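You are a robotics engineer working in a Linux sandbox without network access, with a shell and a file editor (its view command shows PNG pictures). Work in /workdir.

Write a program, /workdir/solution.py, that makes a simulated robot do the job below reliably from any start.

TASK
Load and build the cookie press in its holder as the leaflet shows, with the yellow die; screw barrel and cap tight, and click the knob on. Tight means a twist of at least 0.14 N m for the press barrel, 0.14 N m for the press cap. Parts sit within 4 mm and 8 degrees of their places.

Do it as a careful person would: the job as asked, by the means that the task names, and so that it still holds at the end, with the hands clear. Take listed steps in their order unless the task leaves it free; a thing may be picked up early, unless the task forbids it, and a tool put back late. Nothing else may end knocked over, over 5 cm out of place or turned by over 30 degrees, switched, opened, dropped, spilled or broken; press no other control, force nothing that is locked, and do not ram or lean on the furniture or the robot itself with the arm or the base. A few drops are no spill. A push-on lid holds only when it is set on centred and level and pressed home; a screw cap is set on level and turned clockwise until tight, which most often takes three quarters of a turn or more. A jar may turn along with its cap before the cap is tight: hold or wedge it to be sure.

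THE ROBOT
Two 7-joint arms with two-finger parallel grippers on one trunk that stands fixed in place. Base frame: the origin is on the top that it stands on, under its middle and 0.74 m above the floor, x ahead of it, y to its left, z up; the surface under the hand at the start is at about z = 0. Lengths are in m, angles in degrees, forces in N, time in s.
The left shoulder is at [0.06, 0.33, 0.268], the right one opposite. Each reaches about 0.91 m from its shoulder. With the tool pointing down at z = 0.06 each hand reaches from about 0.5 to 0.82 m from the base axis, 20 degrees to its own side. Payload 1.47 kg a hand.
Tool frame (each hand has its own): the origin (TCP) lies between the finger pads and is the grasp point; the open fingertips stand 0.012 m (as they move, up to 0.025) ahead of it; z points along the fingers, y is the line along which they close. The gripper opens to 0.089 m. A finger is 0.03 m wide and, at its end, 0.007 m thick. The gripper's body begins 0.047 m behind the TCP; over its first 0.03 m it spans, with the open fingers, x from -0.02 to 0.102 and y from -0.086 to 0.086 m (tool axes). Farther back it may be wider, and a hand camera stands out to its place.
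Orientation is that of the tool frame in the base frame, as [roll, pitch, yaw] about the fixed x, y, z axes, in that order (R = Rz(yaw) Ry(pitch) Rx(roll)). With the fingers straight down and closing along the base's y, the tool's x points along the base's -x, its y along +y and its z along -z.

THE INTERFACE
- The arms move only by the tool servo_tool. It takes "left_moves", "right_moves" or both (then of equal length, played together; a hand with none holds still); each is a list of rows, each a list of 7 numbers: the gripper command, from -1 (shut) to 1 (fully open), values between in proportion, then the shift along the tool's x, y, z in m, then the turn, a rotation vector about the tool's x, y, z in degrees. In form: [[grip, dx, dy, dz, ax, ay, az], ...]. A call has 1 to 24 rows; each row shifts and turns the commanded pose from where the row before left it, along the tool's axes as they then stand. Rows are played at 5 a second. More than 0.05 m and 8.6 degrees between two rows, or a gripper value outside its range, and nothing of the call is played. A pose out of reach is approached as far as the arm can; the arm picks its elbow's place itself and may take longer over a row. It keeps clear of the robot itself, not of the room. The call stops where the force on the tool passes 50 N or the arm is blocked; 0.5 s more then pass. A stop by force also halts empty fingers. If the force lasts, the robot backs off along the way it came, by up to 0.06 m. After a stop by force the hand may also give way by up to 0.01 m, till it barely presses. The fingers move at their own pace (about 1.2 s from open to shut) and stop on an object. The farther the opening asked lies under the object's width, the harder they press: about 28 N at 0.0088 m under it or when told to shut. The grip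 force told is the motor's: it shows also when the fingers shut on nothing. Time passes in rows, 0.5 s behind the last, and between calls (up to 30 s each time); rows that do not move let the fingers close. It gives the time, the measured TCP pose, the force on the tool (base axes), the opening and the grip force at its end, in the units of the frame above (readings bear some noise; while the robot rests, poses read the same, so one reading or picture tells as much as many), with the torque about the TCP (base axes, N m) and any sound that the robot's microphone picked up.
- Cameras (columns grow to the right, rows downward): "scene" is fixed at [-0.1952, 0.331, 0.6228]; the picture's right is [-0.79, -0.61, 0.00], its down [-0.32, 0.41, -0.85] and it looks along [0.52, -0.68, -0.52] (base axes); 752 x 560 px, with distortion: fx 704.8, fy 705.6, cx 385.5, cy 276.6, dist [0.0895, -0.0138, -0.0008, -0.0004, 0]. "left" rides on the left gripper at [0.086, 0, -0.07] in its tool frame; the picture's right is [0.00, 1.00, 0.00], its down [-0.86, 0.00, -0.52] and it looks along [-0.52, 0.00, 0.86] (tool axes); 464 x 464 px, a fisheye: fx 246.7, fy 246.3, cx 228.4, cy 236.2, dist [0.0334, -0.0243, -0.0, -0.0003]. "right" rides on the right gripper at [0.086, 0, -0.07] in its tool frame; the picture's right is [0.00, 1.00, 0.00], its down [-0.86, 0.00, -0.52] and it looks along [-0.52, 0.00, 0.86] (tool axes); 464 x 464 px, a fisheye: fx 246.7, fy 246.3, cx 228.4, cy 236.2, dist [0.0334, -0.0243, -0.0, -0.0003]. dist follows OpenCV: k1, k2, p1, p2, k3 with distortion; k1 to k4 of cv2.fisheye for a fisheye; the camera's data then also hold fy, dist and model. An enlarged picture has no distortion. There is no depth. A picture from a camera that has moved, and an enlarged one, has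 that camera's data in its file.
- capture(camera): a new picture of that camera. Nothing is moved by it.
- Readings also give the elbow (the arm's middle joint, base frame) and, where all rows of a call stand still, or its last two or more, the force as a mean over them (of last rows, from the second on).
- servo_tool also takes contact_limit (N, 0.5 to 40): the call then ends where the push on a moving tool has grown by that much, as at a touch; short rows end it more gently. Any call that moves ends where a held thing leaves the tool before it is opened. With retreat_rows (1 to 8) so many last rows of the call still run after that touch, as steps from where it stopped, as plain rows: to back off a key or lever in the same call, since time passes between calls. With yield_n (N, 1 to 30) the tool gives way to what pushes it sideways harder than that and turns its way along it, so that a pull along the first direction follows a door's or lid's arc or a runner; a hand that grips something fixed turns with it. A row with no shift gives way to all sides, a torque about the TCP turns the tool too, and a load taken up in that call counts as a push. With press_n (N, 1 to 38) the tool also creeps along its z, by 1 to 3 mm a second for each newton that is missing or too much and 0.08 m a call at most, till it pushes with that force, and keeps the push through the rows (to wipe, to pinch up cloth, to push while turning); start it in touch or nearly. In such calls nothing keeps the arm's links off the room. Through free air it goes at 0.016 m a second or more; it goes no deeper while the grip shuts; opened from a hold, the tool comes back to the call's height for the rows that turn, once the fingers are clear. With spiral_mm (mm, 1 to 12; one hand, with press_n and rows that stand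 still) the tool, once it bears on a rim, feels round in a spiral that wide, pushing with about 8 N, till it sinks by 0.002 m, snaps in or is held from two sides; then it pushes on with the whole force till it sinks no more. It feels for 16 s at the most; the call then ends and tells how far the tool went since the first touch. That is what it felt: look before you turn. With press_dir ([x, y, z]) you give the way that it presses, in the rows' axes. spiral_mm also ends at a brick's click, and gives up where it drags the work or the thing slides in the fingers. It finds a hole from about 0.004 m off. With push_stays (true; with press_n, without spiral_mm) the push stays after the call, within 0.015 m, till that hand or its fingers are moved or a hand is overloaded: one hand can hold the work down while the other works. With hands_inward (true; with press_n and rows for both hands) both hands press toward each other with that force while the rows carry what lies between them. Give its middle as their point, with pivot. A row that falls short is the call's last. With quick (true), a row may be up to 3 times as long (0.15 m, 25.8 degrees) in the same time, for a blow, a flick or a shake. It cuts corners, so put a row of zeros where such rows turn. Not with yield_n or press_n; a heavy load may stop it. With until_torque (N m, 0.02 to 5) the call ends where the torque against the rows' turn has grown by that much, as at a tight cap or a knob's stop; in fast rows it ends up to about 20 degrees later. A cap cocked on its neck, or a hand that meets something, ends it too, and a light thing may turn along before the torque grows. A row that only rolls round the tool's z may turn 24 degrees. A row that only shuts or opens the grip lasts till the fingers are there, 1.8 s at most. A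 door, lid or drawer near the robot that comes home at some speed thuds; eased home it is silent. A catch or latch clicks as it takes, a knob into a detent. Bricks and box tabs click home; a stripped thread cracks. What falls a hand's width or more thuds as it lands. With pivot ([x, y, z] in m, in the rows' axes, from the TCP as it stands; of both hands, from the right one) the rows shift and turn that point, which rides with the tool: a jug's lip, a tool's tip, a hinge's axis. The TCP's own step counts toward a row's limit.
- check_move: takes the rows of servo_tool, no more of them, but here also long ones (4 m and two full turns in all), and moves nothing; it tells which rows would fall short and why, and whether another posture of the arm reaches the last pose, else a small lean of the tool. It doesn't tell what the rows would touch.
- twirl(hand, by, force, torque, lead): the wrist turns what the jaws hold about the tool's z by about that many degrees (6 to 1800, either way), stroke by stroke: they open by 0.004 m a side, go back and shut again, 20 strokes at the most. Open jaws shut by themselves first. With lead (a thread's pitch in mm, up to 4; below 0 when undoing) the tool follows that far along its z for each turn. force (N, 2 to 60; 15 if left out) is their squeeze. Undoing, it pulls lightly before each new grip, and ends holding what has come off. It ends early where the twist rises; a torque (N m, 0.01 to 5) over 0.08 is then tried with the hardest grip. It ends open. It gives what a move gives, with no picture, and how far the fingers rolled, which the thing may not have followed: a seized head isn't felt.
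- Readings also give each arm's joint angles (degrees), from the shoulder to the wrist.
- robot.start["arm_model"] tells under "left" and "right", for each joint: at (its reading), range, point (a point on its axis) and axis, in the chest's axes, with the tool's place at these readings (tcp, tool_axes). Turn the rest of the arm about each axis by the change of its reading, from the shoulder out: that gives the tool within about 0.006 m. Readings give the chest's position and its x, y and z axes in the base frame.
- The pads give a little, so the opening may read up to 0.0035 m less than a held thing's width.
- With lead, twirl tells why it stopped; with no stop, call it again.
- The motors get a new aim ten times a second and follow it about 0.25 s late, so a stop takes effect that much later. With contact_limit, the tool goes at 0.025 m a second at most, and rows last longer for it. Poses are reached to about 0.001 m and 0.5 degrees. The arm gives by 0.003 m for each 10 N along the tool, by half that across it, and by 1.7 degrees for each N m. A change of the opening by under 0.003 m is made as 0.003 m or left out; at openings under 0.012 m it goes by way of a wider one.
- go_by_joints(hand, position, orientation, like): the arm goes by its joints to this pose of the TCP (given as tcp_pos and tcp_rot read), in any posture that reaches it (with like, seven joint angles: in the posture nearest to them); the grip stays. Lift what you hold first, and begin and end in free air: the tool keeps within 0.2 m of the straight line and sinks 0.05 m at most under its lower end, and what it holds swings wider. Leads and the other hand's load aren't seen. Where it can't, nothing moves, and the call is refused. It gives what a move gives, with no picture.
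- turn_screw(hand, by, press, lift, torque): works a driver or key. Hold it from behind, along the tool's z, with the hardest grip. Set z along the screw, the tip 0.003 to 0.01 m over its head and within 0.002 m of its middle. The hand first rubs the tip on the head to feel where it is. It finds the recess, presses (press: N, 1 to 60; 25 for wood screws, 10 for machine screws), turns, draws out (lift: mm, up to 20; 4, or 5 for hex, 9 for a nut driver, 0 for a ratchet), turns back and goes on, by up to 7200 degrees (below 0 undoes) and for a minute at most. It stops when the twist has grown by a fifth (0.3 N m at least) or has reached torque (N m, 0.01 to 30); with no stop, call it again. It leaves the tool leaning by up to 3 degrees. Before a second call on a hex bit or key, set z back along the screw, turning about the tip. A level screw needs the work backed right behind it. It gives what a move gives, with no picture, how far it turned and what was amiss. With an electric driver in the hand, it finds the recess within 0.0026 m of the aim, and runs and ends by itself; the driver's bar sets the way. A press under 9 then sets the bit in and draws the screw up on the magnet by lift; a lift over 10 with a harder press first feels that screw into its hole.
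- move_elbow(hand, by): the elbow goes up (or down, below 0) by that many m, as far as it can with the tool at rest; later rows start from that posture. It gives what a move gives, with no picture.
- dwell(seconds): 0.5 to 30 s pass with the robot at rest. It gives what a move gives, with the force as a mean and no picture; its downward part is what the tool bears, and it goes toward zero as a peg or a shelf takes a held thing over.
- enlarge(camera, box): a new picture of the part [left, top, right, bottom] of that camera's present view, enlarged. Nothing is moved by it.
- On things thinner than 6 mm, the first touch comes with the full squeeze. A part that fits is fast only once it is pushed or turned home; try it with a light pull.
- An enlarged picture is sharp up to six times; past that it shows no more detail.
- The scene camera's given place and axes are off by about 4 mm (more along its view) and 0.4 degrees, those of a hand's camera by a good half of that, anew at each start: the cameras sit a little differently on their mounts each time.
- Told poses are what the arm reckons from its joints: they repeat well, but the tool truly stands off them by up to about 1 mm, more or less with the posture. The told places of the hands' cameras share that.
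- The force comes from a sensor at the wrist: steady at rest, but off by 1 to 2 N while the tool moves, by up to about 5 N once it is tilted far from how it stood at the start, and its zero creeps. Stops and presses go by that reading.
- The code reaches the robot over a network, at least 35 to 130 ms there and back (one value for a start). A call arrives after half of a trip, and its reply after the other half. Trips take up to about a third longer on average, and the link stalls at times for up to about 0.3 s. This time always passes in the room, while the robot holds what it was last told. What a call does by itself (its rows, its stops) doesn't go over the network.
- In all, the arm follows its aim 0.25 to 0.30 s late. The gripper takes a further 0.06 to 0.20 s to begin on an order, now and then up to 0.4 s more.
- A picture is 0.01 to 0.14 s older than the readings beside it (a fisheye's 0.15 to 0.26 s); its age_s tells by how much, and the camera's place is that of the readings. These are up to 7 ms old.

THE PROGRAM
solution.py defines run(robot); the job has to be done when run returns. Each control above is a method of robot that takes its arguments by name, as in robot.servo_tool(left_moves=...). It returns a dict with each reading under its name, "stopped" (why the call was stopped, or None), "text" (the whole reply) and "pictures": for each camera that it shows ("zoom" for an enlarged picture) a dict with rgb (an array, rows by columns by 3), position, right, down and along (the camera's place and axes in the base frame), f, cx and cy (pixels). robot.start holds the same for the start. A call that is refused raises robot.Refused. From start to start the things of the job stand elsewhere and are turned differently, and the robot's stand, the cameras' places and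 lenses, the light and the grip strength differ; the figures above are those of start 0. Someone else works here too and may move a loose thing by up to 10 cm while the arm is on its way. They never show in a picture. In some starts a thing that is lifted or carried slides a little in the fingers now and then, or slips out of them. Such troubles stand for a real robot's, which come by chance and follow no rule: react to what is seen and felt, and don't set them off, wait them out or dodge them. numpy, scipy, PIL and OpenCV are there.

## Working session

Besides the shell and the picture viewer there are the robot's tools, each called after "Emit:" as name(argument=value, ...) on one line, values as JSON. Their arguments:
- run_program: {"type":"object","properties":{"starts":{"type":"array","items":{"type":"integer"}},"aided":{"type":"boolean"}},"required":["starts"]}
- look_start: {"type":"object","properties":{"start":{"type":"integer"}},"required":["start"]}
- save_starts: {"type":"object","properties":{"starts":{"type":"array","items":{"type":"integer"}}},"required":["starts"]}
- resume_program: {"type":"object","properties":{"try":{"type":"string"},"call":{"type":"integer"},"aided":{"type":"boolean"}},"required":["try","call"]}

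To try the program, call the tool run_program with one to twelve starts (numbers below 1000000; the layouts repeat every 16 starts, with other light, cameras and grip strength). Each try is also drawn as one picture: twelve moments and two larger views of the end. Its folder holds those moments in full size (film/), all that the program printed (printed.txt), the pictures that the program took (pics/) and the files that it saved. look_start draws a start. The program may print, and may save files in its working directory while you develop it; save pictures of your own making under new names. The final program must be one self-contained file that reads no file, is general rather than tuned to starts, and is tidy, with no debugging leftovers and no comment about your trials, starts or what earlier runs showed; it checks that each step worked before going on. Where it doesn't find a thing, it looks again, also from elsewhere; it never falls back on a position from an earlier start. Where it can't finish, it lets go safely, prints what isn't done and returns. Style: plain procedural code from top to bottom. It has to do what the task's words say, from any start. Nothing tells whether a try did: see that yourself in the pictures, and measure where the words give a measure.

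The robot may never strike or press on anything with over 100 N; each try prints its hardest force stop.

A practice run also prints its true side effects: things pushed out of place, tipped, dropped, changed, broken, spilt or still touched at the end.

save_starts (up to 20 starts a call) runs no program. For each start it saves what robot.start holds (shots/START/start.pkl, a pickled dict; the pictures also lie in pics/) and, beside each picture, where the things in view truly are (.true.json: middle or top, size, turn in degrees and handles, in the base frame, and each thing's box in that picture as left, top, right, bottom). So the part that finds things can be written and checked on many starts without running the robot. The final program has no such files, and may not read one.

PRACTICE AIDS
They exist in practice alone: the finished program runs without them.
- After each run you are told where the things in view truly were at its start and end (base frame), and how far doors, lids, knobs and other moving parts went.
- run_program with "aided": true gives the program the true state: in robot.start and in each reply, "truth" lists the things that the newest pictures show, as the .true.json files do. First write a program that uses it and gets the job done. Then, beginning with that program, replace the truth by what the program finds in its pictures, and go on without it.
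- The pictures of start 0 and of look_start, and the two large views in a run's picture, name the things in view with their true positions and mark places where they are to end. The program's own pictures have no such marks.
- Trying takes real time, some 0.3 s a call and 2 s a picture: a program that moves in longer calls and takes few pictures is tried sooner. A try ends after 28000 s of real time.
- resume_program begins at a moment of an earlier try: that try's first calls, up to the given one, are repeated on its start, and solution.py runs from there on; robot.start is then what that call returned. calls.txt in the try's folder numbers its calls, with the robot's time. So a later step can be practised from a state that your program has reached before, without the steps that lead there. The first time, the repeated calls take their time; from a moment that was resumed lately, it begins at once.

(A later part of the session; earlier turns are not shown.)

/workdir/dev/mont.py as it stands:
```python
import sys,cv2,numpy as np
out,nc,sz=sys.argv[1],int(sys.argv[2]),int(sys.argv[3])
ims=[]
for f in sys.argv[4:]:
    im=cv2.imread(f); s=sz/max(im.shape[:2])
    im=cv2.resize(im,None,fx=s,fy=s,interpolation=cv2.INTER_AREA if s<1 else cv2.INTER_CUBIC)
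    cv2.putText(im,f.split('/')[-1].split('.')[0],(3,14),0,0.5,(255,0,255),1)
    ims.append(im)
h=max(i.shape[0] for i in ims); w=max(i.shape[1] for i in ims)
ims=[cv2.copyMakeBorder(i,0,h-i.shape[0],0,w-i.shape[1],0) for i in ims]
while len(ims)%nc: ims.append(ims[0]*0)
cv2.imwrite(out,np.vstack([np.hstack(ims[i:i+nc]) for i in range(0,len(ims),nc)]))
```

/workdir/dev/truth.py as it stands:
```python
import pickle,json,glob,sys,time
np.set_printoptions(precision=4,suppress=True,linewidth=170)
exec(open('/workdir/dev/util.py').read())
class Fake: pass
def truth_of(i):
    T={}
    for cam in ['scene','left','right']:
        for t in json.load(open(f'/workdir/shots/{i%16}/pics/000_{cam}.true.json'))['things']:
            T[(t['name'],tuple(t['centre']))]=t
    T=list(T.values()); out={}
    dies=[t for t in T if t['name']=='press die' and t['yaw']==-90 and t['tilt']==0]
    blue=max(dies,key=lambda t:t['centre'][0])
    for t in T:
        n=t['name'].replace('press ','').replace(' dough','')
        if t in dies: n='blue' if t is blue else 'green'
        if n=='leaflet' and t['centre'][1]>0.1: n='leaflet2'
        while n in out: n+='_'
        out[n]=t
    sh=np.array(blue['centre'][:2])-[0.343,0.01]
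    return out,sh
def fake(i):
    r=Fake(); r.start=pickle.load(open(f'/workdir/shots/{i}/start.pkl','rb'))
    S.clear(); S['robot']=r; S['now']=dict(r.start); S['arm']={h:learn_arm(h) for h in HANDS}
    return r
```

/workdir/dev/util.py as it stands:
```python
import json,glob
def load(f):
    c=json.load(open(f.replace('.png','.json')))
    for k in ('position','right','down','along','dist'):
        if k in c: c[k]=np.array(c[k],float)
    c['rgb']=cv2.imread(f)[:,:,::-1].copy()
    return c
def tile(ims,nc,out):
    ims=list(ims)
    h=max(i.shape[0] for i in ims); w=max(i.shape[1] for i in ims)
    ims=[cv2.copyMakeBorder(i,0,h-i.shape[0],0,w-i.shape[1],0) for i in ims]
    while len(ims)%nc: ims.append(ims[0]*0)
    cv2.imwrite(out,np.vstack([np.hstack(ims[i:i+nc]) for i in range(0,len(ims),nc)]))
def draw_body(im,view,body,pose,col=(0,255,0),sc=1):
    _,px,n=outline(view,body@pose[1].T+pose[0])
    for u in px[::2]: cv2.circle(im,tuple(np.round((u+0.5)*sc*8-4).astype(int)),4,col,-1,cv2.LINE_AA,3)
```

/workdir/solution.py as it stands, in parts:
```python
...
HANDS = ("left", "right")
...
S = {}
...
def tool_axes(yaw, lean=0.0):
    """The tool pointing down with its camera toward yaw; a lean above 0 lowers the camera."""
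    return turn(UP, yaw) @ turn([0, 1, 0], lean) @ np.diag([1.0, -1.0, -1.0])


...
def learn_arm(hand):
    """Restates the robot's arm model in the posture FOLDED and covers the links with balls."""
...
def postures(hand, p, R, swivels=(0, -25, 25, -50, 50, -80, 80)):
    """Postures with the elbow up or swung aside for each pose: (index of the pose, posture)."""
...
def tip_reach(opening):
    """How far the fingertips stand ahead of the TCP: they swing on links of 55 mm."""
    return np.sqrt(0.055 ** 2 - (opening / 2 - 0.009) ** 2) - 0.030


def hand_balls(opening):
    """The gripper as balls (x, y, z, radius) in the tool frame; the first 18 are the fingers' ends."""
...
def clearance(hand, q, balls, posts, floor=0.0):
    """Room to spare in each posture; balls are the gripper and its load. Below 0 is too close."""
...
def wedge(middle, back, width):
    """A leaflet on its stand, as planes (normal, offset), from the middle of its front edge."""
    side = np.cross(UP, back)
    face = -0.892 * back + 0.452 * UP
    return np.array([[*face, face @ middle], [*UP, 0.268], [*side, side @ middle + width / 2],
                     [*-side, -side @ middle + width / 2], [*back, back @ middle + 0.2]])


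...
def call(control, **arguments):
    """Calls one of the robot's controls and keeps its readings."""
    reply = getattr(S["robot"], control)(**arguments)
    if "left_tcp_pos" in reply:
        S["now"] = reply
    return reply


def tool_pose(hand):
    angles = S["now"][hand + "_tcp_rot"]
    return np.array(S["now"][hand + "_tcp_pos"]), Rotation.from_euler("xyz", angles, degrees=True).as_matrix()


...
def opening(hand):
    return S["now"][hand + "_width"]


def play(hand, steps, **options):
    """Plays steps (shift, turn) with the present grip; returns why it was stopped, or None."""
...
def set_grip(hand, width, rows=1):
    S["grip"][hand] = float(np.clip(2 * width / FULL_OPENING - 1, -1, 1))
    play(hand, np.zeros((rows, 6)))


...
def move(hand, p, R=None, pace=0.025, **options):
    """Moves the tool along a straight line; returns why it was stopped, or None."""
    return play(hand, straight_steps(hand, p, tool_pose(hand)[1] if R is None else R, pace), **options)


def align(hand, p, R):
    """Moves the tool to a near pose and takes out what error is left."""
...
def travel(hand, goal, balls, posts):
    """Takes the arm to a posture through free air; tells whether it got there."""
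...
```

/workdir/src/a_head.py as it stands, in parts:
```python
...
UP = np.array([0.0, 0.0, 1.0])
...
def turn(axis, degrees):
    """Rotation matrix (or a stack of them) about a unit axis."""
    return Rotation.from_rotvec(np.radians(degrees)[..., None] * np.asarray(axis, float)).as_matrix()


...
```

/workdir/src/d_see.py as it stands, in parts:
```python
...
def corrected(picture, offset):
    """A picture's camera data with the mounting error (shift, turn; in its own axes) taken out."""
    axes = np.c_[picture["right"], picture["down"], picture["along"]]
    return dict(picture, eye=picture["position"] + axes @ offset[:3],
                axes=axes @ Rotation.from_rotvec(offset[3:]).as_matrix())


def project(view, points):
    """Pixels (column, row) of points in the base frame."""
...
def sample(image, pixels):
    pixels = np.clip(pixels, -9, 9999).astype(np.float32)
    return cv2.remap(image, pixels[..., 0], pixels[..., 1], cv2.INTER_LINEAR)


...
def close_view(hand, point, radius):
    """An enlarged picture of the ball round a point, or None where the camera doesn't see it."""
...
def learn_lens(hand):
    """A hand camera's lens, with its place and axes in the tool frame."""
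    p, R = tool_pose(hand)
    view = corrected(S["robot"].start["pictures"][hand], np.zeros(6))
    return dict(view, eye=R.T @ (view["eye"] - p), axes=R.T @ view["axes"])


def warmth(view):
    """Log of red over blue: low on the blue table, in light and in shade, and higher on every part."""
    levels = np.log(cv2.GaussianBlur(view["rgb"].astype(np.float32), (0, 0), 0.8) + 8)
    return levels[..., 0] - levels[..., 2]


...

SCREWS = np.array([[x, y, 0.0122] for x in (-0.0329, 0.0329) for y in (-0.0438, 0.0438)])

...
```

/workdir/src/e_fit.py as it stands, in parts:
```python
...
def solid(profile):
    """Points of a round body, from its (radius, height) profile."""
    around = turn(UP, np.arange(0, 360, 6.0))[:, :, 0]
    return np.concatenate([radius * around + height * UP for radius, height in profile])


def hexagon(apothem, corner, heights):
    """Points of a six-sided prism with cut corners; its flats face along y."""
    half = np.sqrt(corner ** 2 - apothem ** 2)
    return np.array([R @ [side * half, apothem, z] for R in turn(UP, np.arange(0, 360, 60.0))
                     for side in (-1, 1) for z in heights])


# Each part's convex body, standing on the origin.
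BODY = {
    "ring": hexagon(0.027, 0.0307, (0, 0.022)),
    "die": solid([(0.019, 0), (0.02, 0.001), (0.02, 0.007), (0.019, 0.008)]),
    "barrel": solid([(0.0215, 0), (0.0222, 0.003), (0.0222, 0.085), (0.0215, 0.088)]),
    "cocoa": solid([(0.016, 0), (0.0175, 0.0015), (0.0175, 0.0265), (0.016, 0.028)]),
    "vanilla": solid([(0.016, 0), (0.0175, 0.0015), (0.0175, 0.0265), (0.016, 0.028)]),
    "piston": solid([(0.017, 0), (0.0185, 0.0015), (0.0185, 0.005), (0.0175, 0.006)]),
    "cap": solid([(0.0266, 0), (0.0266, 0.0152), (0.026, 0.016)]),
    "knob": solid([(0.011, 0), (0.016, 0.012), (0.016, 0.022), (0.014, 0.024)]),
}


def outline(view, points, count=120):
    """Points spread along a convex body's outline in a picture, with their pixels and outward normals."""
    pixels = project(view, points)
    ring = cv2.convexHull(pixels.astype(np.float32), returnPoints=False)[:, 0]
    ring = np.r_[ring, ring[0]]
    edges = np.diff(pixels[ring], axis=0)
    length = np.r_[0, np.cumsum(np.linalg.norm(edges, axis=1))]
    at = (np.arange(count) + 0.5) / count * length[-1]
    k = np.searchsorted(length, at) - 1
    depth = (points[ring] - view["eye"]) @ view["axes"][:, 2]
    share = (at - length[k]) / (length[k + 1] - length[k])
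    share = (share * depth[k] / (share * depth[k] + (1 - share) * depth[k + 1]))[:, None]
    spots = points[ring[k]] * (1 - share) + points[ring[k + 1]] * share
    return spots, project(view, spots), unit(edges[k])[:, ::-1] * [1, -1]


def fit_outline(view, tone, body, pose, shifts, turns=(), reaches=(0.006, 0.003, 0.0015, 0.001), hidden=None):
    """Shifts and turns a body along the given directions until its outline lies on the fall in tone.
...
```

View /workdir/v/a.png

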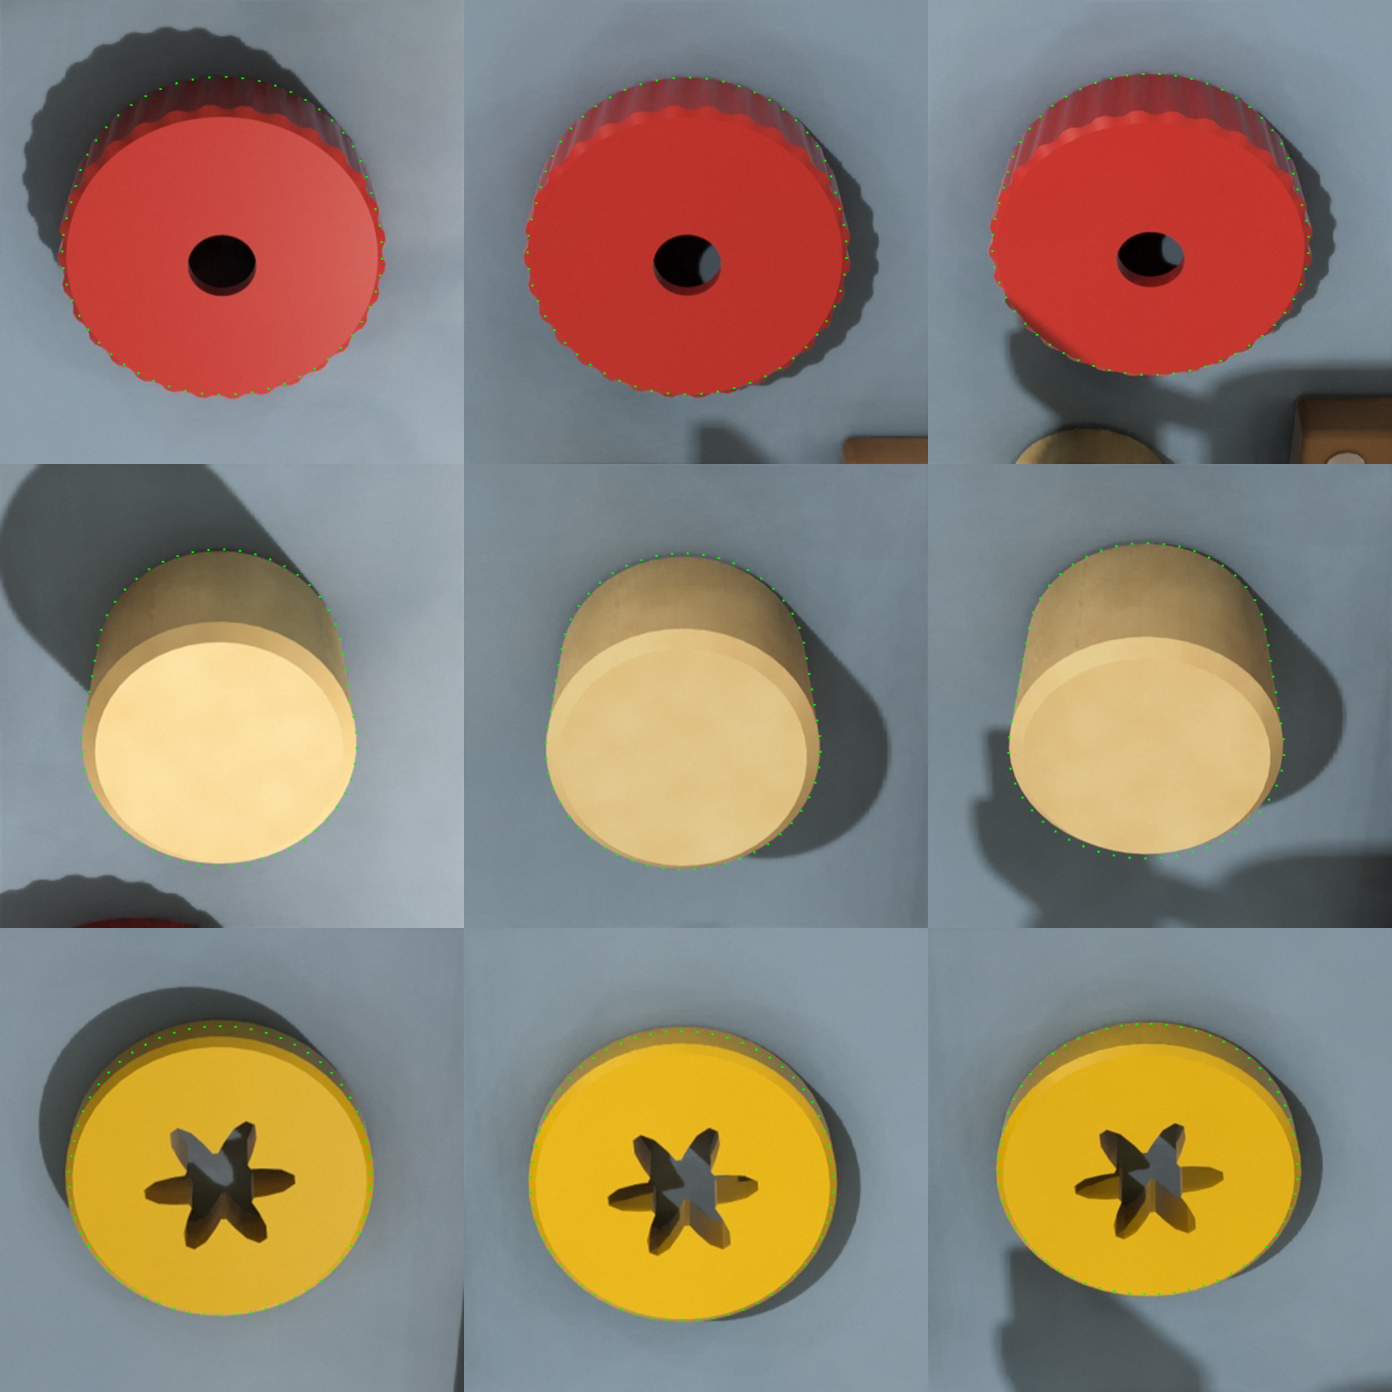

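View /workdir/v/b.png

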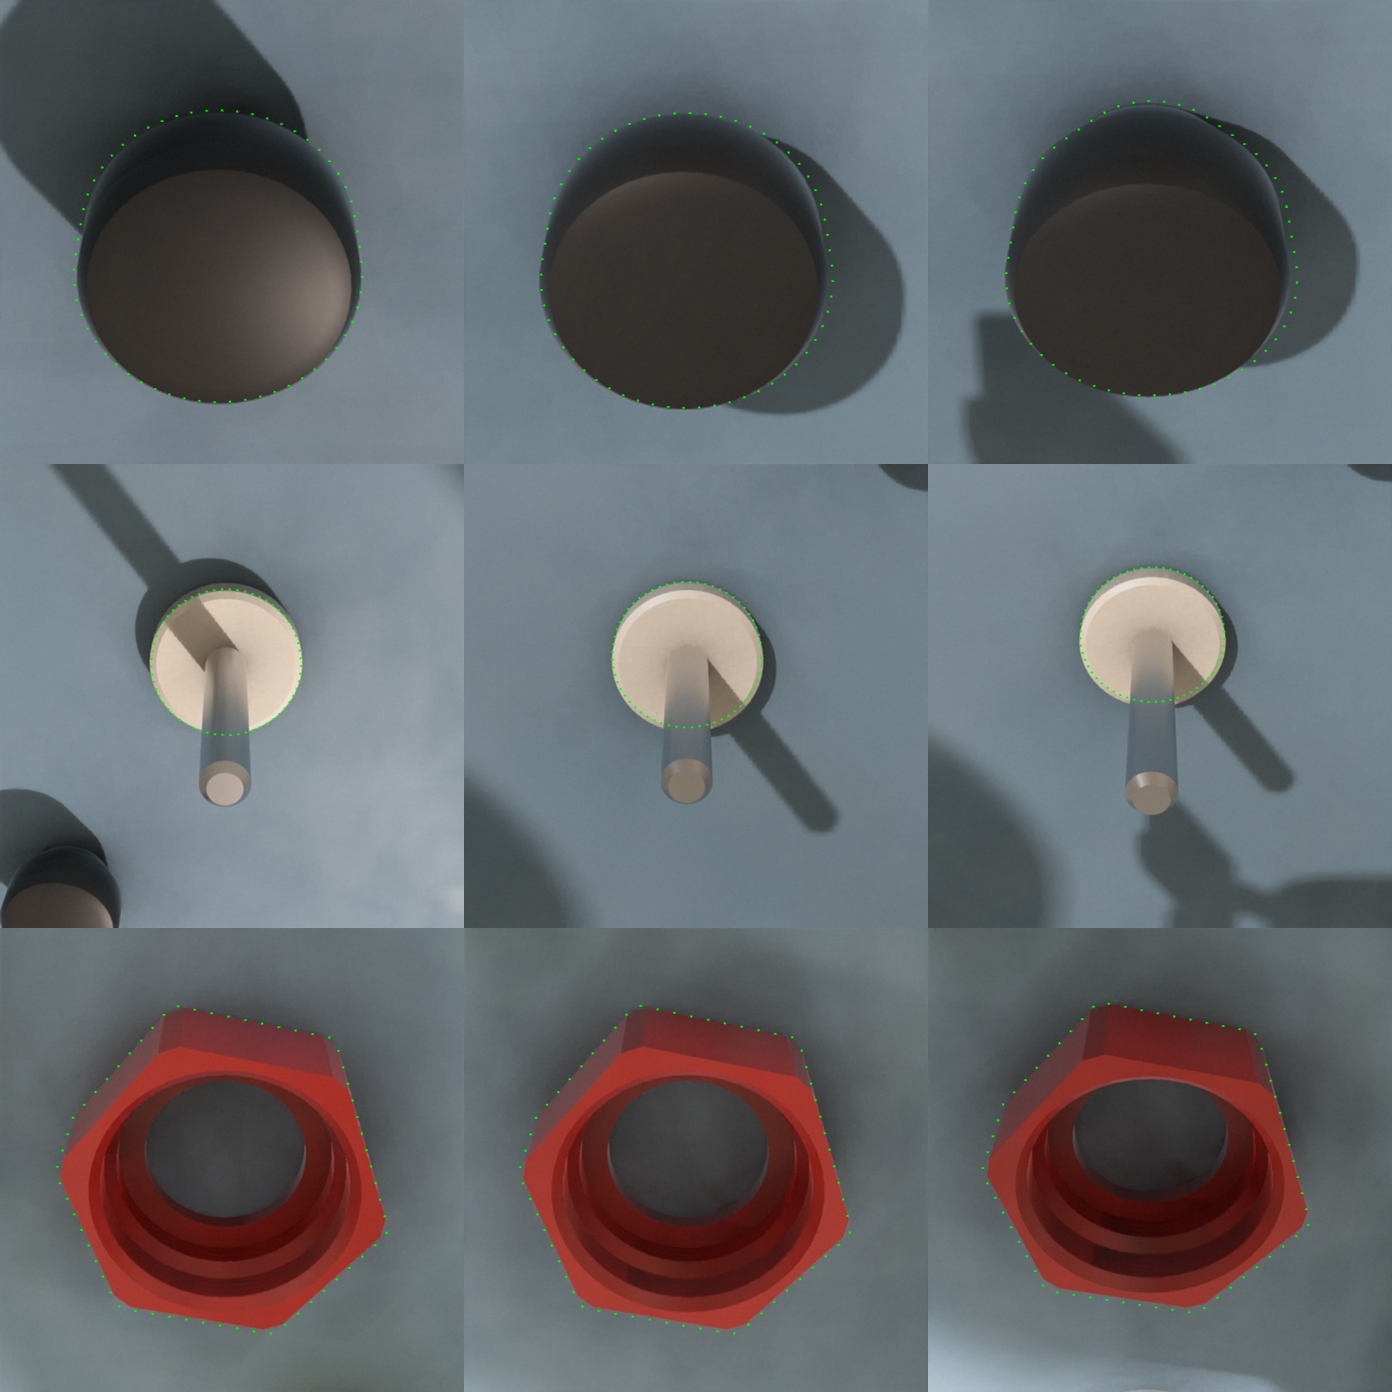

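```bash
cd /workdir; cat > dev/t.py <<'EOF'
exec(open('/workdir/dev/truth.py').read())
from scipy.optimize import minimize
log=pickle.load(open('runs/007_start9/log.pkl','rb'))
x=pickle.load(open('v/cal9.pkl','rb')); off=x[3:]
T,sh=truth_of(9); ims=[]
def grad(v,sig):
    L=np.sqrt(v['rgb'].astype(np.float32)+8); L=cv2.GaussianBlur(L,(0,0),sig)
    return cv2.Sobel(L,cv2.CV_32F,1,0),cv2.Sobel(L,cv2.CV_32F,0,1)
models={
 'cap':(lambda a:solid([(a[0],0),(a[0],a[1]-.0008),(a[0]-.0006,a[1])]),[.0266,.016]),
 'vanilla':(lambda a:solid([(a[0]-.0015,0),(a[0],.0015),(a[0],a[1]-.0015),(a[0]-.0015,a[1])]),[.0175,.028]),
 'die':(lambda a:solid([(a[0]-.001,0),(a[0],.001),(a[0],a[1]-.001),(a[0]-.001,a[1])]),[.02,.008]),
 'piston':(lambda a:solid([(a[0]-.0015,0),(a[0],.0015),(a[0],a[1]-.0015),(a[0]-.0015,a[1])]),[.0185,.008]),
 'knob':(lambda a:solid([(a[0],0),(a[1],.007),(a[2],.011),(a[3],.019),(a[4],.024)]),[.009,.013,.015,.016,.0145]),
 'ring':(lambda a:hexagon(a[0],a[1],(0,a[2]))@turn(UP,np.array(-132.)).T,[.0268,.0303,.022]),
}
for n,(f,a0) in models.items():
  vs=[corrected(v,off) for m,v,_ in log if m==n]
  for freez in (0,1):
    z=np.r_[0.5,-.5,0,np.zeros(len(a0))]
    for sig in (3,1.2):
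        G=[grad(v,sig) for v in vs]
        def cost(z):
            b=f(np.array(a0)+z[3:]/1000)+np.r_[T[n]['centre'][:2],0]+z[:3]*[1,1,freez]/1000; c=0
            for v,(gx,gy) in zip(vs,G):
                _,px,nn=outline(v,b,200)
                g=sample(gx,px[None])[0]*nn[:,:1]+sample(gy,px[None])[0]*nn[:,1:]
                c-=np.mean(np.sqrt(np.linalg.norm(g,axis=1)))
            return c
        z=minimize(cost,z,method='Nelder-Mead',options=dict(initial_simplex=z+np.r_[np.zeros((1,len(z))),np.eye(len(z))*0.4],xatol=.01,fatol=1e-4)).x
    print(n,freez,z[:3].round(2),(np.array(a0)*1000+z[3:]).round(2),round(cost(z),3))
  if n in('knob','piston'):
    for v in vs:
        im=cv2.convertScaleAbs(v['rgb'][:,:,::-1].copy(),alpha=2.5 if n=='knob' else 1); draw_body(im,v,f(np.array(a0)+z[3:]/1000),(np.r_[T[n]['centre'][:2],0]+z[:3]/1000,np.eye(3))); ims.append(im)
tile(ims,3,'v/a.png')
EOF
cat src/[a-e]_*.py dev/t.py > /tmp/t.py; python3 /tmp/t.py
```

```text
cap 0 [ 0.66 -0.4   1.09] [27.31 14.45] -7.753
cap 1 [ 0.67 -0.41 -0.26] [27.27 14.79] -7.764
vanilla 0 [ 0.34 -0.9   1.04] [17.59 26.58] -7.877
vanilla 1 [ 0.33 -0.91 -0.27] [17.54 26.93] -7.926
die 0 [ 0.72 -0.57  0.62] [20.51  7.12] -8.518
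die 1 [ 0.73 -0.59 -0.57] [20.41  7.87] -8.668
piston 0 [ 0.48 -0.46 -0.11] [18.57  8.75] -8.875
piston 1 [ 0.49 -0.47  5.61] [18.61  3.  ] -9.271
knob 0 [ 0.75 -0.86 -0.36] [ 9.18 15.   15.21 15.98 13.84] -6.343
knob 1 [ 0.75 -0.9  -3.34] [ 9.61 13.58 15.18 15.84 15.77] -6.996
ring 0 [ 0.57 -0.6   1.01] [26.89 29.98 21.24] -7.544
ring 1 [ 0.57 -0.6   0.17] [26.92 30.   21.03] -7.553
```

View /workdir/v/a.png

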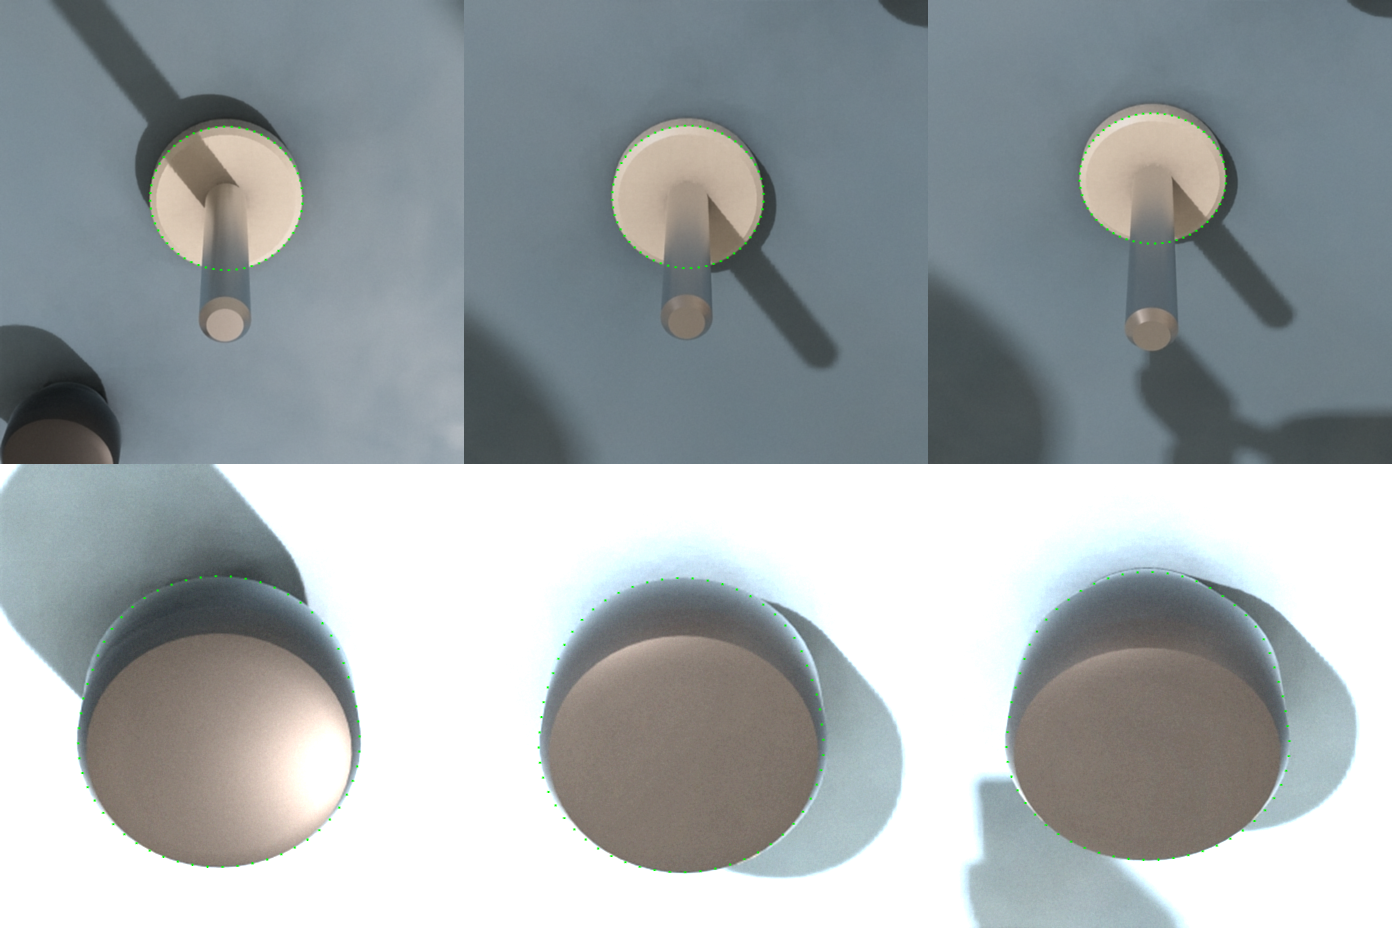

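```bash
cd /workdir; sed -i 's/0.0122\] for x/0.013] for x/' src/d_see.py
python3 - <<'EOF'
import re
s=open('/workdir/src/e_fit.py').read()
a=s.index('BODY = {'); b=s.index('def outline')
s=s[:a]+'''BODY = {
    "ring": hexagon(0.027, 0.0301, (0.0005, 0.022)),
    "die": solid([(0.0195, 0), (0.0203, 0.0008), (0.0203, 0.007), (0.0193, 0.008)]),
    "barrel": solid([(0.0215, 0), (0.0222, 0.003), (0.0222, 0.085), (0.0215, 0.088)]),
    "cocoa": solid([(0.0158, 0), (0.0175, 0.002), (0.0175, 0.026), (0.0158, 0.028)]),
    "vanilla": solid([(0.0158, 0), (0.0175, 0.002), (0.0175, 0.026), (0.0158, 0.028)]),
    "piston": solid([(0.017, 0), (0.0186, 0.0015), (0.0186, 0.008), (0.017, 0.0095)]),
    "cap": solid([(0.026, 0), (0.0272, 0.001), (0.0272, 0.0148), (0.026, 0.016)]),
    "knob": solid([(0.009, 0), (0.0135, 0.006), (0.015, 0.012), (0.0155, 0.019), (0.014, 0.024)]),
}


'''+s[b:]
open('/workdir/src/e_fit.py','w').write(s)
EOF
cat > dev/e4.py <<'EOF'
np.set_printoptions(precision=4,suppress=True,linewidth=170)
def setup(robot):
    S.clear(); S.update(robot=robot,now=robot.start,grip={h:1.0 for h in HANDS},offset={h:np.zeros(6) for h in HANDS},random=np.random.default_rng(0))
    S['arm']={h:learn_arm(h) for h in HANDS}; S['lens']={h:learn_lens(h) for h in HANDS}
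    S['walls']=[np.array([[0,1,0,-0.54]])]; back=turn(UP,-4.)[:,0]
    S['leaflets']=[wedge(np.array([0.603,-0.125,0])-0.0965*back,back,0.42)]
def goto(h,p,R,posts=[]):
    balls=hand_balls(opening(h))
    k,q=postures(h,np.array(p),R[None]); cl=np.minimum(clearance(h,q,balls,posts),0.02)-np.abs(q[:,2])*1e-4
    assert travel(h,q[np.argmax(cl)],balls,posts)
def st(h,tag=''):
    r=S['now']; print(tag,'t',r['time_s'],r[h+'_tcp_pos'],r[h+'_tcp_rot'],'F',r[h+'_wrist_force'],'T',r[h+'_torque'],'w',r[h+'_width'],r[h+'_finger_force'],r['stopped'],{k:v for k,v in r.items() if not k.startswith(('left_','right_','chest','time','text','stopped','pictures','truth','left joints','right joints','hardest','stops so','arm_model'))})
T=dict(ring=(0.434,0.063),die=(0.411,-0.203),cocoa=(0.443,-0.288),vanilla=(0.242,-0.164),piston=(0.295,-0.368),barrel=(0.433,-0.04),cap=(0.255,-0.092),knob=(0.339,-0.298))
H=np.array([0.3286,-0.1903,-0.36]); OFF=np.array([0.94,-0.71,-3.72,-2.4,1.83,1.11])/1000
def scene(p,r=0.07):
    v=corrected(S['scene'],np.zeros(6)); m=project(v,np.array(p)); half=r/np.linalg.norm(p-v['eye'])*v['f']
    call('enlarge',camera='scene',box=np.r_[m-half,m+half].astype(int).tolist())
import pickle
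S0=None
def pick(h,n,yaw,tipz,width,grip=0.0,pyaw=0.):
    c=np.r_[T[n],0]+[0.0005,-0.0005,0]; R=tool_axes(yaw)
    set_grip(h,min(width+0.02,0.089))
    goto(h,[c[0],c[1],0.125+(0.05 if n in('barrel','piston') else 0)],R)
    v=close_view(h,c+[0,0,BODY[n][:,2].max()/2],0.06 if n=='barrel' else 0.04)
    if n not in('barrel','knob'):
        (c,Rp),sup=fit_outline(v,warmth(v),BODY[n],(c,turn(UP,pyaw)),np.eye(3)[:2],[UP] if n=='ring' else []); print(n,c,sup)
    z=tipz+tip_reach(width)
    move(h,[c[0],c[1],z+0.01],R); align(h,np.array([c[0],c[1],z]),R); st(h,'at '+n)
    set_grip(h,grip); st(h,'gripped')
    move(h,[c[0],c[1],z+0.1],R); st(h,'lifted')
    close_view(h,tool_pose(h)[0]-[0,0,0.02],0.06)
    return z
EOF
cat > dev/e5.py <<'EOF'
def run(robot):
    setup(robot); h='right'; S['offset'][h]=OFF; S['scene']=dict(robot.start['pictures']['scene'],model=None)
    assert travel('left',[0,-30,0,130,0,80,0],hand_balls(0.089),[])
    z=pick(h,'ring',-132+180,0.0115,0.054,pyaw=-132.)
    R=tool_axes(90+H[2])
    goto(h,[H[0],H[1],z+0.1],R); move(h,np.r_[H[:2],z+0.026],R); align(h,np.r_[H[:2],z+0.026],R); st(h,'over'); close_view(h,np.r_[H[:2],0.02],0.06)
    print(move(h,np.r_[H[:2],z+0.009],R,pace=0.002,contact_limit=5)); st(h,'down'); print(S['now']['text'])
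    close_view(h,np.r_[H[:2],0.02],0.06)
    set_grip(h,0.07); st(h,'open'); move(h,np.r_[H[:2],0.125],R); close_view(h,np.r_[H[:2],0.02],0.06)
    z=pick(h,'die',90,0.003,0.04)
    goto(h,[H[0],H[1],z+0.1],R); move(h,np.r_[H[:2],z+0.037],R); align(h,np.r_[H[:2],z+0.037],R); st(h,'over'); close_view(h,np.r_[H[:2],0.03],0.06)
    print(move(h,np.r_[H[:2],z+0.028],R,pace=0.002,contact_limit=3)); st(h,'down')
    set_grip(h,0.05); st(h,'open'); move(h,np.r_[H[:2],0.125],R); close_view(h,np.r_[H[:2],0.02],0.06)
    z=pick(h,'barrel',90,0.055,0.044)
    goto(h,[H[0],H[1],z+0.1],R); move(h,np.r_[H[:2],z+0.038],R); align(h,np.r_[H[:2],z+0.038],R); st(h,'over'); close_view(h,np.r_[H[:2],0.05],0.07)
    print(move(h,np.r_[H[:2],z+0.015],R,pace=0.002,contact_limit=4)); st(h,'down'); close_view(h,np.r_[H[:2],0.05],0.07)
    scene(np.r_[H[:2],0.05])
    for i in range(10):
        print(play(h,[[0,0,0,0,0,7.5]]*2,press_n=5,until_torque=0.3)); st(h,'turn %d'%i)
    scene(np.r_[H[:2],0.05])
EOF
cat src/[a-e]_*.py dev/e4.py dev/e5.py > solution.py
```

```text
(no output)
```

Emit:
run_program(starts=[9])

```text
start 9: the program ran to its end; ended at 82 s after 83 calls; force stops 0; side effects: cp barrel is still touched; picture: runs/008_start9/film.png
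truly, at the start (base frame, m): press ring middle [0.434, 0.063, 0.011], turned -131.0 degrees; press die middle [0.411, -0.203, 0.004], turned 7.0 degrees; cocoa dough middle [0.443, -0.288, 0.014], turned 126.0 degrees; vanilla dough middle [0.242, -0.164, 0.014], turned 93.0 degrees; press piston middle [0.295, -0.368, 0.035], turned -111.0 degrees; press barrel middle [0.433, -0.04, 0.044], turned -90.0 degrees; press cap middle [0.255, -0.092, 0.008], turned -177.0 degrees; press knob middle [0.339, -0.298, 0.012], turned -153.0 degrees; leaflet middle [0.603, -0.125, 0.133], turned -94.0 degrees; press die middle [0.343, 0.01, 0.004], turned -90.0 degrees; round mould cup middle [0.408, 0.145, 0.015], turned -90.0 degrees; press die middle [0.258, 0.01, 0.004], turned -90.0 degrees; hexagon mould cup middle [0.328, 0.145, 0.015], turned -106.0 degrees; mould button middle [0.438, 0.23, 0.008], turned -90.0 degrees; square mould cup middle [0.248, 0.153, 0.015], turned -98.0 degrees; mould button middle [0.243, 0.212, 0.008], turned -90.0 degrees
truly, at the end (base frame, m): press ring middle [0.328, -0.19, 0.023], turned -92.0 degrees; press die middle [0.328, -0.19, 0.02], turned 3.0 degrees; cocoa dough middle [0.443, -0.288, 0.014], turned 126.0 degrees; vanilla dough middle [0.242, -0.164, 0.014], turned 93.0 degrees; press piston middle [0.295, -0.368, 0.035], turned -111.0 degrees; press barrel middle [0.328, -0.19, 0.074], turned 120.0 degrees; press cap middle [0.255, -0.092, 0.008], turned -177.0 degrees; press knob middle [0.339, -0.298, 0.012], turned -153.0 degrees; press die middle [0.343, 0.01, 0.004], turned -90.0 degrees; press die middle [0.258, 0.01, 0.004], turned -90.0 degrees; leaflet middle [0.603, -0.125, 0.133], turned -94.0 degrees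; leaflet middle [0.622, 0.34, 0.133], turned -90.0 degrees; mould button middle [0.438, 0.23, 0.008], turned -90.0 degrees; mould button middle [0.243, 0.27, 0.008], turned -90.0 degrees; hexagon mould cup middle [0.328, 0.145, 0.015], turned -106.0 degrees; round mould cup middle [0.408, 0.145, 0.015], turned -90.0 degrees
1] w 0.0408 27.9 stopped in row 5 (right hand): the force on the tool changed by as much as was asked; the commanded pose now lies on the row's line, as far along as the tool got {}
open t 51.0 [0.3297, -0.1903, 0.0581] [180.0, -0.1, 89.8] F [-0.1, 0.8, 0.4] T [-0.13, -0.01, 0.01] w 0.0495 0.0 None {}
at barrel t 60.5 [0.4336, -0.0395, 0.0787] [179.8, -0.2, 90.0] F [0.0, 0.1, 0.0] T [-0.03, 0.0, 0.01] w 0.0635 0.2 None {}
gripped t 62.4 [0.4338, -0.0393, 0.079] [179.8, -0.2, 90.0] F [-0.6, -0.3, 2.6] T [-0.03, 0.0, 0.0] w 0.0452 27.3 None {}
lifted t 63.8 [0.4322, -0.0413, 0.178] [179.9, 0.1, 90.0] F [0.0, 0.2, 0.2] T [-0.04, 0.0, 0.01] w 0.0452 27.1 None {}
over t 69.8 [0.3296, -0.1901, 0.117] [179.8, -0.1, 89.5] F [-0.1, 0.5, 0.0] T [-0.08, -0.02, 0.01] w 0.0452 27.4 None {}
stopped in row 6 (right hand): the force on the tool changed by as much as was asked; the commanded pose now lies on the row's line, as far along as the tool got
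down t 71.6 [0.3284, -0.19, 0.1098] [179.9, 0.0, 90.0] F [-0.6, 0.2, 0.9] T [-0.05, -0.01, 0.0] w 0.0452 27.5 stopped in row 6 (right hand): the force on the tool changed by as much as was asked; the commanded pose now lies on the row's line, as far along as the tool got {}
None
turn 0 t 72.7 [0.3287, -0.1895, 0.1096] [179.9, 0.1, 74.9] F [-1.9, -0.6, 5.4] T [-0.12, 0.05, 0.03] w 0.0452 27.0 None {}
None
turn 1 t 73.7 [0.3288, -0.1896, 0.1095] [179.8, 0.1, 60.1] F [-2.1, -0.2, 5.2] T [-0.18, 0.03, 0.03] w 0.0452 27.0 None {}
None
turn 2 t 74.7 [0.3289, -0.1897, 0.1094] [179.8, 0.1, 44.8] F [-2.0, 0.0, 6.3] T [-0.11, 0.04, 0.03] w 0.0452 27.0 None {}
None
turn 3 t 75.7 [0.3286, -0.1898, 0.1091] [179.8, 0.1, 29.8] F [-0.9, 0.4, 4.1] T [-0.12, -0.03, 0.01] w 0.0452 26.8 None {}
None
turn 4 t 76.6 [0.3287, -0.1899, 0.109] [179.8, 0.1, 14.9] F [-2.1, 0.2, 6.1] T [-0.11, 0.02, 0.04] w 0.0452 27.3 None {}
None
turn 5 t 77.6 [0.3286, -0.1899, 0.1089] [179.8, 0.1, -0.2] F [-0.6, 0.3, 4.0] T [-0.11, 0.02, 0.04] w 0.0452 27.5 None {}
None
turn 6 t 78.6 [0.3286, -0.19, 0.1088] [179.8, 0.1, -15.1] F [-1.0, 0.0, 3.8] T [-0.08, 0.04, 0.04] w 0.0452 27.3 None {}
None
turn 7 t 79.6 [0.3287, -0.1901, 0.1086] [179.7, 0.1, -30.3] F [-1.3, 0.3, 3.9] T [-0.11, 0.02, 0.05] w 0.0452 27.3 None {}
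None
turn 8 t 80.5 [0.3287, -0.1901, 0.1084] [179.7, 0.1, -45.3] F [-1.6, 0.4, 3.6] T [-0.15, -0.02, 0.04] w 0.0452 26.8 None {}
None
turn 9 t 81.5 [0.3286, -0.1902, 0.1083] [179.7, 0.1, -60.0] F [-1.4, 0.1, 3.8] T [-0.04, 0.02, 0.03] w 0.0452 27.2 None {}
```

```bash
cd /workdir; head -c 5000 runs/008_start9/printed.txt; ls runs/008_start9/pics | grep png; tail -n 25 runs/008_start9/calls.txt | cut -c1-150; python3 dev/mont.py v/a.png 5 300 $(ls runs/008_start9/pics/*zoom*.png)
```

```text
ring [0.4345 0.0623 0.    ] 0.9083333333333333
at ring t 15.6 [0.4346, 0.0619, 0.0335] [-179.7, -0.1, 47.9] F [0.1, 0.2, 0.3] T [-0.04, 0.01, 0.01] w 0.074 0.1 None {}
gripped t 17.5 [0.4345, 0.0619, 0.0336] [-179.7, -0.1, 47.9] F [0.0, 0.2, 0.3] T [-0.05, 0.02, 0.01] w 0.054 27.4 None {}
lifted t 18.9 [0.4342, 0.0622, 0.1326] [-179.7, 0.0, 47.9] F [0.0, 0.1, -0.1] T [-0.04, 0.01, 0.0] w 0.054 26.9 None {}
over t 27.7 [0.329, -0.1905, 0.0594] [179.9, 0.1, 89.9] F [-0.4, 0.5, -0.3] T [-0.08, -0.06, 0.01] w 0.054 27.3 None {}
stopped in row 9 (right hand): the force on the tool changed by as much as was asked; the commanded pose now lies on the row's line, as far along as the tool got
down t 30.2 [0.3284, -0.1903, 0.0458] [-180.0, 0.0, 89.4] F [-0.4, 0.6, 1.2] T [-0.04, 0.04, 0.02] w 0.054 26.8 stopped in row 9 (right hand): the force on the tool changed by as much as was asked; the commanded pose now lies on the row's line, as far along as the tool got {}
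time_s: 30.2
left_tcp_pos: [0.3856, 0.3302, 0.3182]
left_tcp_rot: [-179.8, -0.1, 0.0]
left_wrist_force: [0.1, -0.1, -0.1]
left_torque: [0.0, 0.01, 0.0]
left_width: 0.0887
left_finger_force: 0.1
left_joint angles: [-0.3, -30.1, 0.3, 130.1, 0.0, 79.9, -0.1]
left_elbow: [-0.0409, 0.3291, 0.5479]
right_tcp_pos: [0.3284, -0.1903, 0.0458]
right_tcp_rot: [-180.0, 0.0, 89.4]
right_wrist_force: [-0.4, 0.6, 1.2]
right_torque: [-0.04, 0.04, 0.02]
right_width: 0.054
right_finger_force: 26.8
right_joint angles: [27.3, -9.0, 0.2, 162.8, -0.1, 26.2, -61.9]
right_elbow: [0.0651, -0.327, 0.5661]
right joints allow a turn about the tool's z of: [280.0, -120.0]
chest position: [0.0, 0.0001, 0.268]
chest axes: [[1.0, 0.0, 0.0], [0.0, 1.0, 0.0], [0.0, 0.0, 1.0]]
stopped in row 9 (right hand): the force on the tool changed by as much as was asked; the commanded pose now lies on the row's line, as far along as the tool got
open t 31.5 [0.3284, -0.1903, 0.0457] [-180.0, 0.0, 89.4] F [0.0, 0.3, 0.4] T [-0.05, 0.0, 0.0] w 0.07 0.0 None {}
die [ 0.4121 -0.2042  0.    ] 0.8833333333333333
at die t 39.7 [0.4132, -0.2043, 0.0259] [-180.0, 0.0, 89.9] F [-0.2, 0.5, 0.4] T [-0.09, -0.03, 0.01] w 0.06 0.0 None {}
gripped t 41.1 [0.4134, -0.2042, 0.0261] [179.9, 0.0, 89.9] F [-0.1, 0.4, 0.7] T [-0.08, -0.02, 0.01] w 0.0408 27.7 None {}
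lifted t 42.7 [0.4115, -0.2038, 0.1271] [-179.6, 0.0, 89.9] F [0.0, 0.5, -0.4] T [-0.08, 0.02, 0.01] w 0.0408 27.6 None {}
over t 48.2 [0.3286, -0.1899, 0.0636] [180.0, -0.1, 89.8] F [0.0, 0.8, 0.2] T [-0.13, 0.0, 0.0] w 0.0408 27.8 None {}
stopped in row 5 (right hand): the force on the tool changed by as much as was asked; the commanded pose now lies on the row's line, as far along as the tool got
down t 49.8 [0.3297, -0.1903, 0.0582] [180.0, -0.1, 89.8] F [0.1, 0.8, 0.9] T [-0.13, -0.01, 0.01] w 0.0408 27.9 stopped in row 5 (right hand): the force on the tool changed by as much as was asked; the commanded pose now lies on the row's line, as far along as the tool got {}
open t 51.0 [0.3297, -0.1903, 0.0581] [180.0, -0.1, 89.8] F [-0.1, 0.8, 0.4] T [-0.13, -0.01, 0.01] w 0.0495 0.0 None {}
at barrel t 60.5 [0.4336, -0.0395, 0.0787] [179.8, -0.2, 90.0] F [0.0, 0.1, 0.0] T [-0.03, 0.0, 0.01] w 0.0635 0.2 None {}
gripped t 62.4 [0.4338, -0.0393, 0.079] [179.8, -0.2, 90.0] F [-0.6, -0.3, 2.6] T [-0.03, 0.0, 0.0] w 0.0452 27.3 None {}
lifted t 63.8 [0.4322, -0.0413, 0.178] [179.9, 0.1, 90.0] F [0.0, 0.2, 0.2] T [-0.04, 0.0, 0.01] w 0.0452 27.1 None {}
over t 69.8 [0.3296, -0.1901, 0.117] [179.8, -0.1, 89.5] F [-0.1, 0.5, 0.0] T [-0.08, -0.02, 0.01] w 0.0452 27.4 None {}
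stopped in row 6 (right hand): the force on the tool changed by as much as was asked; the commanded pose now lies on the row's line, as far along as the tool got
down t 71.6 [0.3284, -0.19, 0.1098] [179.9, 0.0, 90.0] F [-0.6, 0.2, 0.9] T [-0.05, -0.01, 0.0] w 0.0452 27.5 stopped in row 6 (right hand): the force on the tool changed by as much as was asked; the commanded pose now lies on the row's line, as far along as the tool got {}
None
turn 0 t 72.7 [0.3287, -0.1895, 0.1096] [179.9, 0.1, 74.9] F [-1.9, -0.6, 5.4] T [-0.12, 0.05, 0.03] w 0.0452 27.0 None {}
None
turn 1 t 73.7 [0.3288, -0.1896, 0.1095] [179.8, 0.1, 60.1] F [-2.1, -0.2, 5.2] T [-0.18, 0.03, 0.03] w 0.0452 27.0 None {}
None
turn 2 t 74.7 [0.3289, -0.1897, 0.1094] [179.8, 0.1, 44.8] F [-2.0, 0.0, 6.3] T [-0.11, 0.04, 0.03] w 0.0452 27.0 None {}
None
turn 3 t 75.7 [0.3286, -0.1898, 0.1091] [179.8, 0.1, 29.8] F [-0.9, 0.4, 4.1] T [-0.12, -0.03, 0.01] w 0.0452 26.8 None {}
None
turn 4 t 76.6 [0.3287, -0.1899, 0.109] [179.8, 0.1, 14.9] F [-2.1, 0.2, 6.1] T [-0.11, 0.02, 0.04] w 0.0452 27.3 None {}
None
turn 5 t 77.6 [0.3286, -0.1899, 0.1089] [179.8, 0.1, -0.2] F [-0.6, 0.3, 4.0] T [-0.11, 0.02, 0.04] w 0.0452 27.5 None {}
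None
turn 6 t 78.6 [0.3286, -0.19, 0.1088] [179.8, 0.1, -15.1] F [-1.0, 0.0, 3.8] T [-0.08, 0.04, 0.04] w 0.0452 27.3 None {}
None
turn 7 t 79.6 [0.3287, -0.1901, 0.1086] [179.7, 0.1, -30.3] F [-1.3, 0.3, 3.9] T [-0.11, 000_left.png
000_right.png
000_scene.png
009_zoom.png
018_zoom.png
027_zoom.png
030_zoom.png
033_zoom.png
036_zoom.png
046_zoom.png
054_zoom.png
058_zoom.png
063_zoom.png
072_zoom.png
080_zoom.png
083_zoom.png
084_zoom.png
096_zoom.png
59 60.5 s servo_tool
60 62.4 s servo_tool
61 63.8 s servo_tool
62 63.8 s enlarge
63 65.4 s go_by_joints
64 66.6 s servo_tool
65 67.4 s servo_tool
66 68.2 s servo_tool
67 69.0 s servo_tool
68 69.8 s servo_tool
69 69.8 s enlarge
70 71.6 s servo_tool
71 71.6 s enlarge
72 71.7 s enlarge
73 72.7 s servo_tool
74 73.7 s servo_tool
75 74.7 s servo_tool
76 75.7 s servo_tool
77 76.6 s servo_tool
78 77.6 s servo_tool
79 78.6 s servo_tool
80 79.6 s servo_tool
81 80.5 s servo_tool
82 81.5 s servo_tool
83 81.6 s enlarge
```

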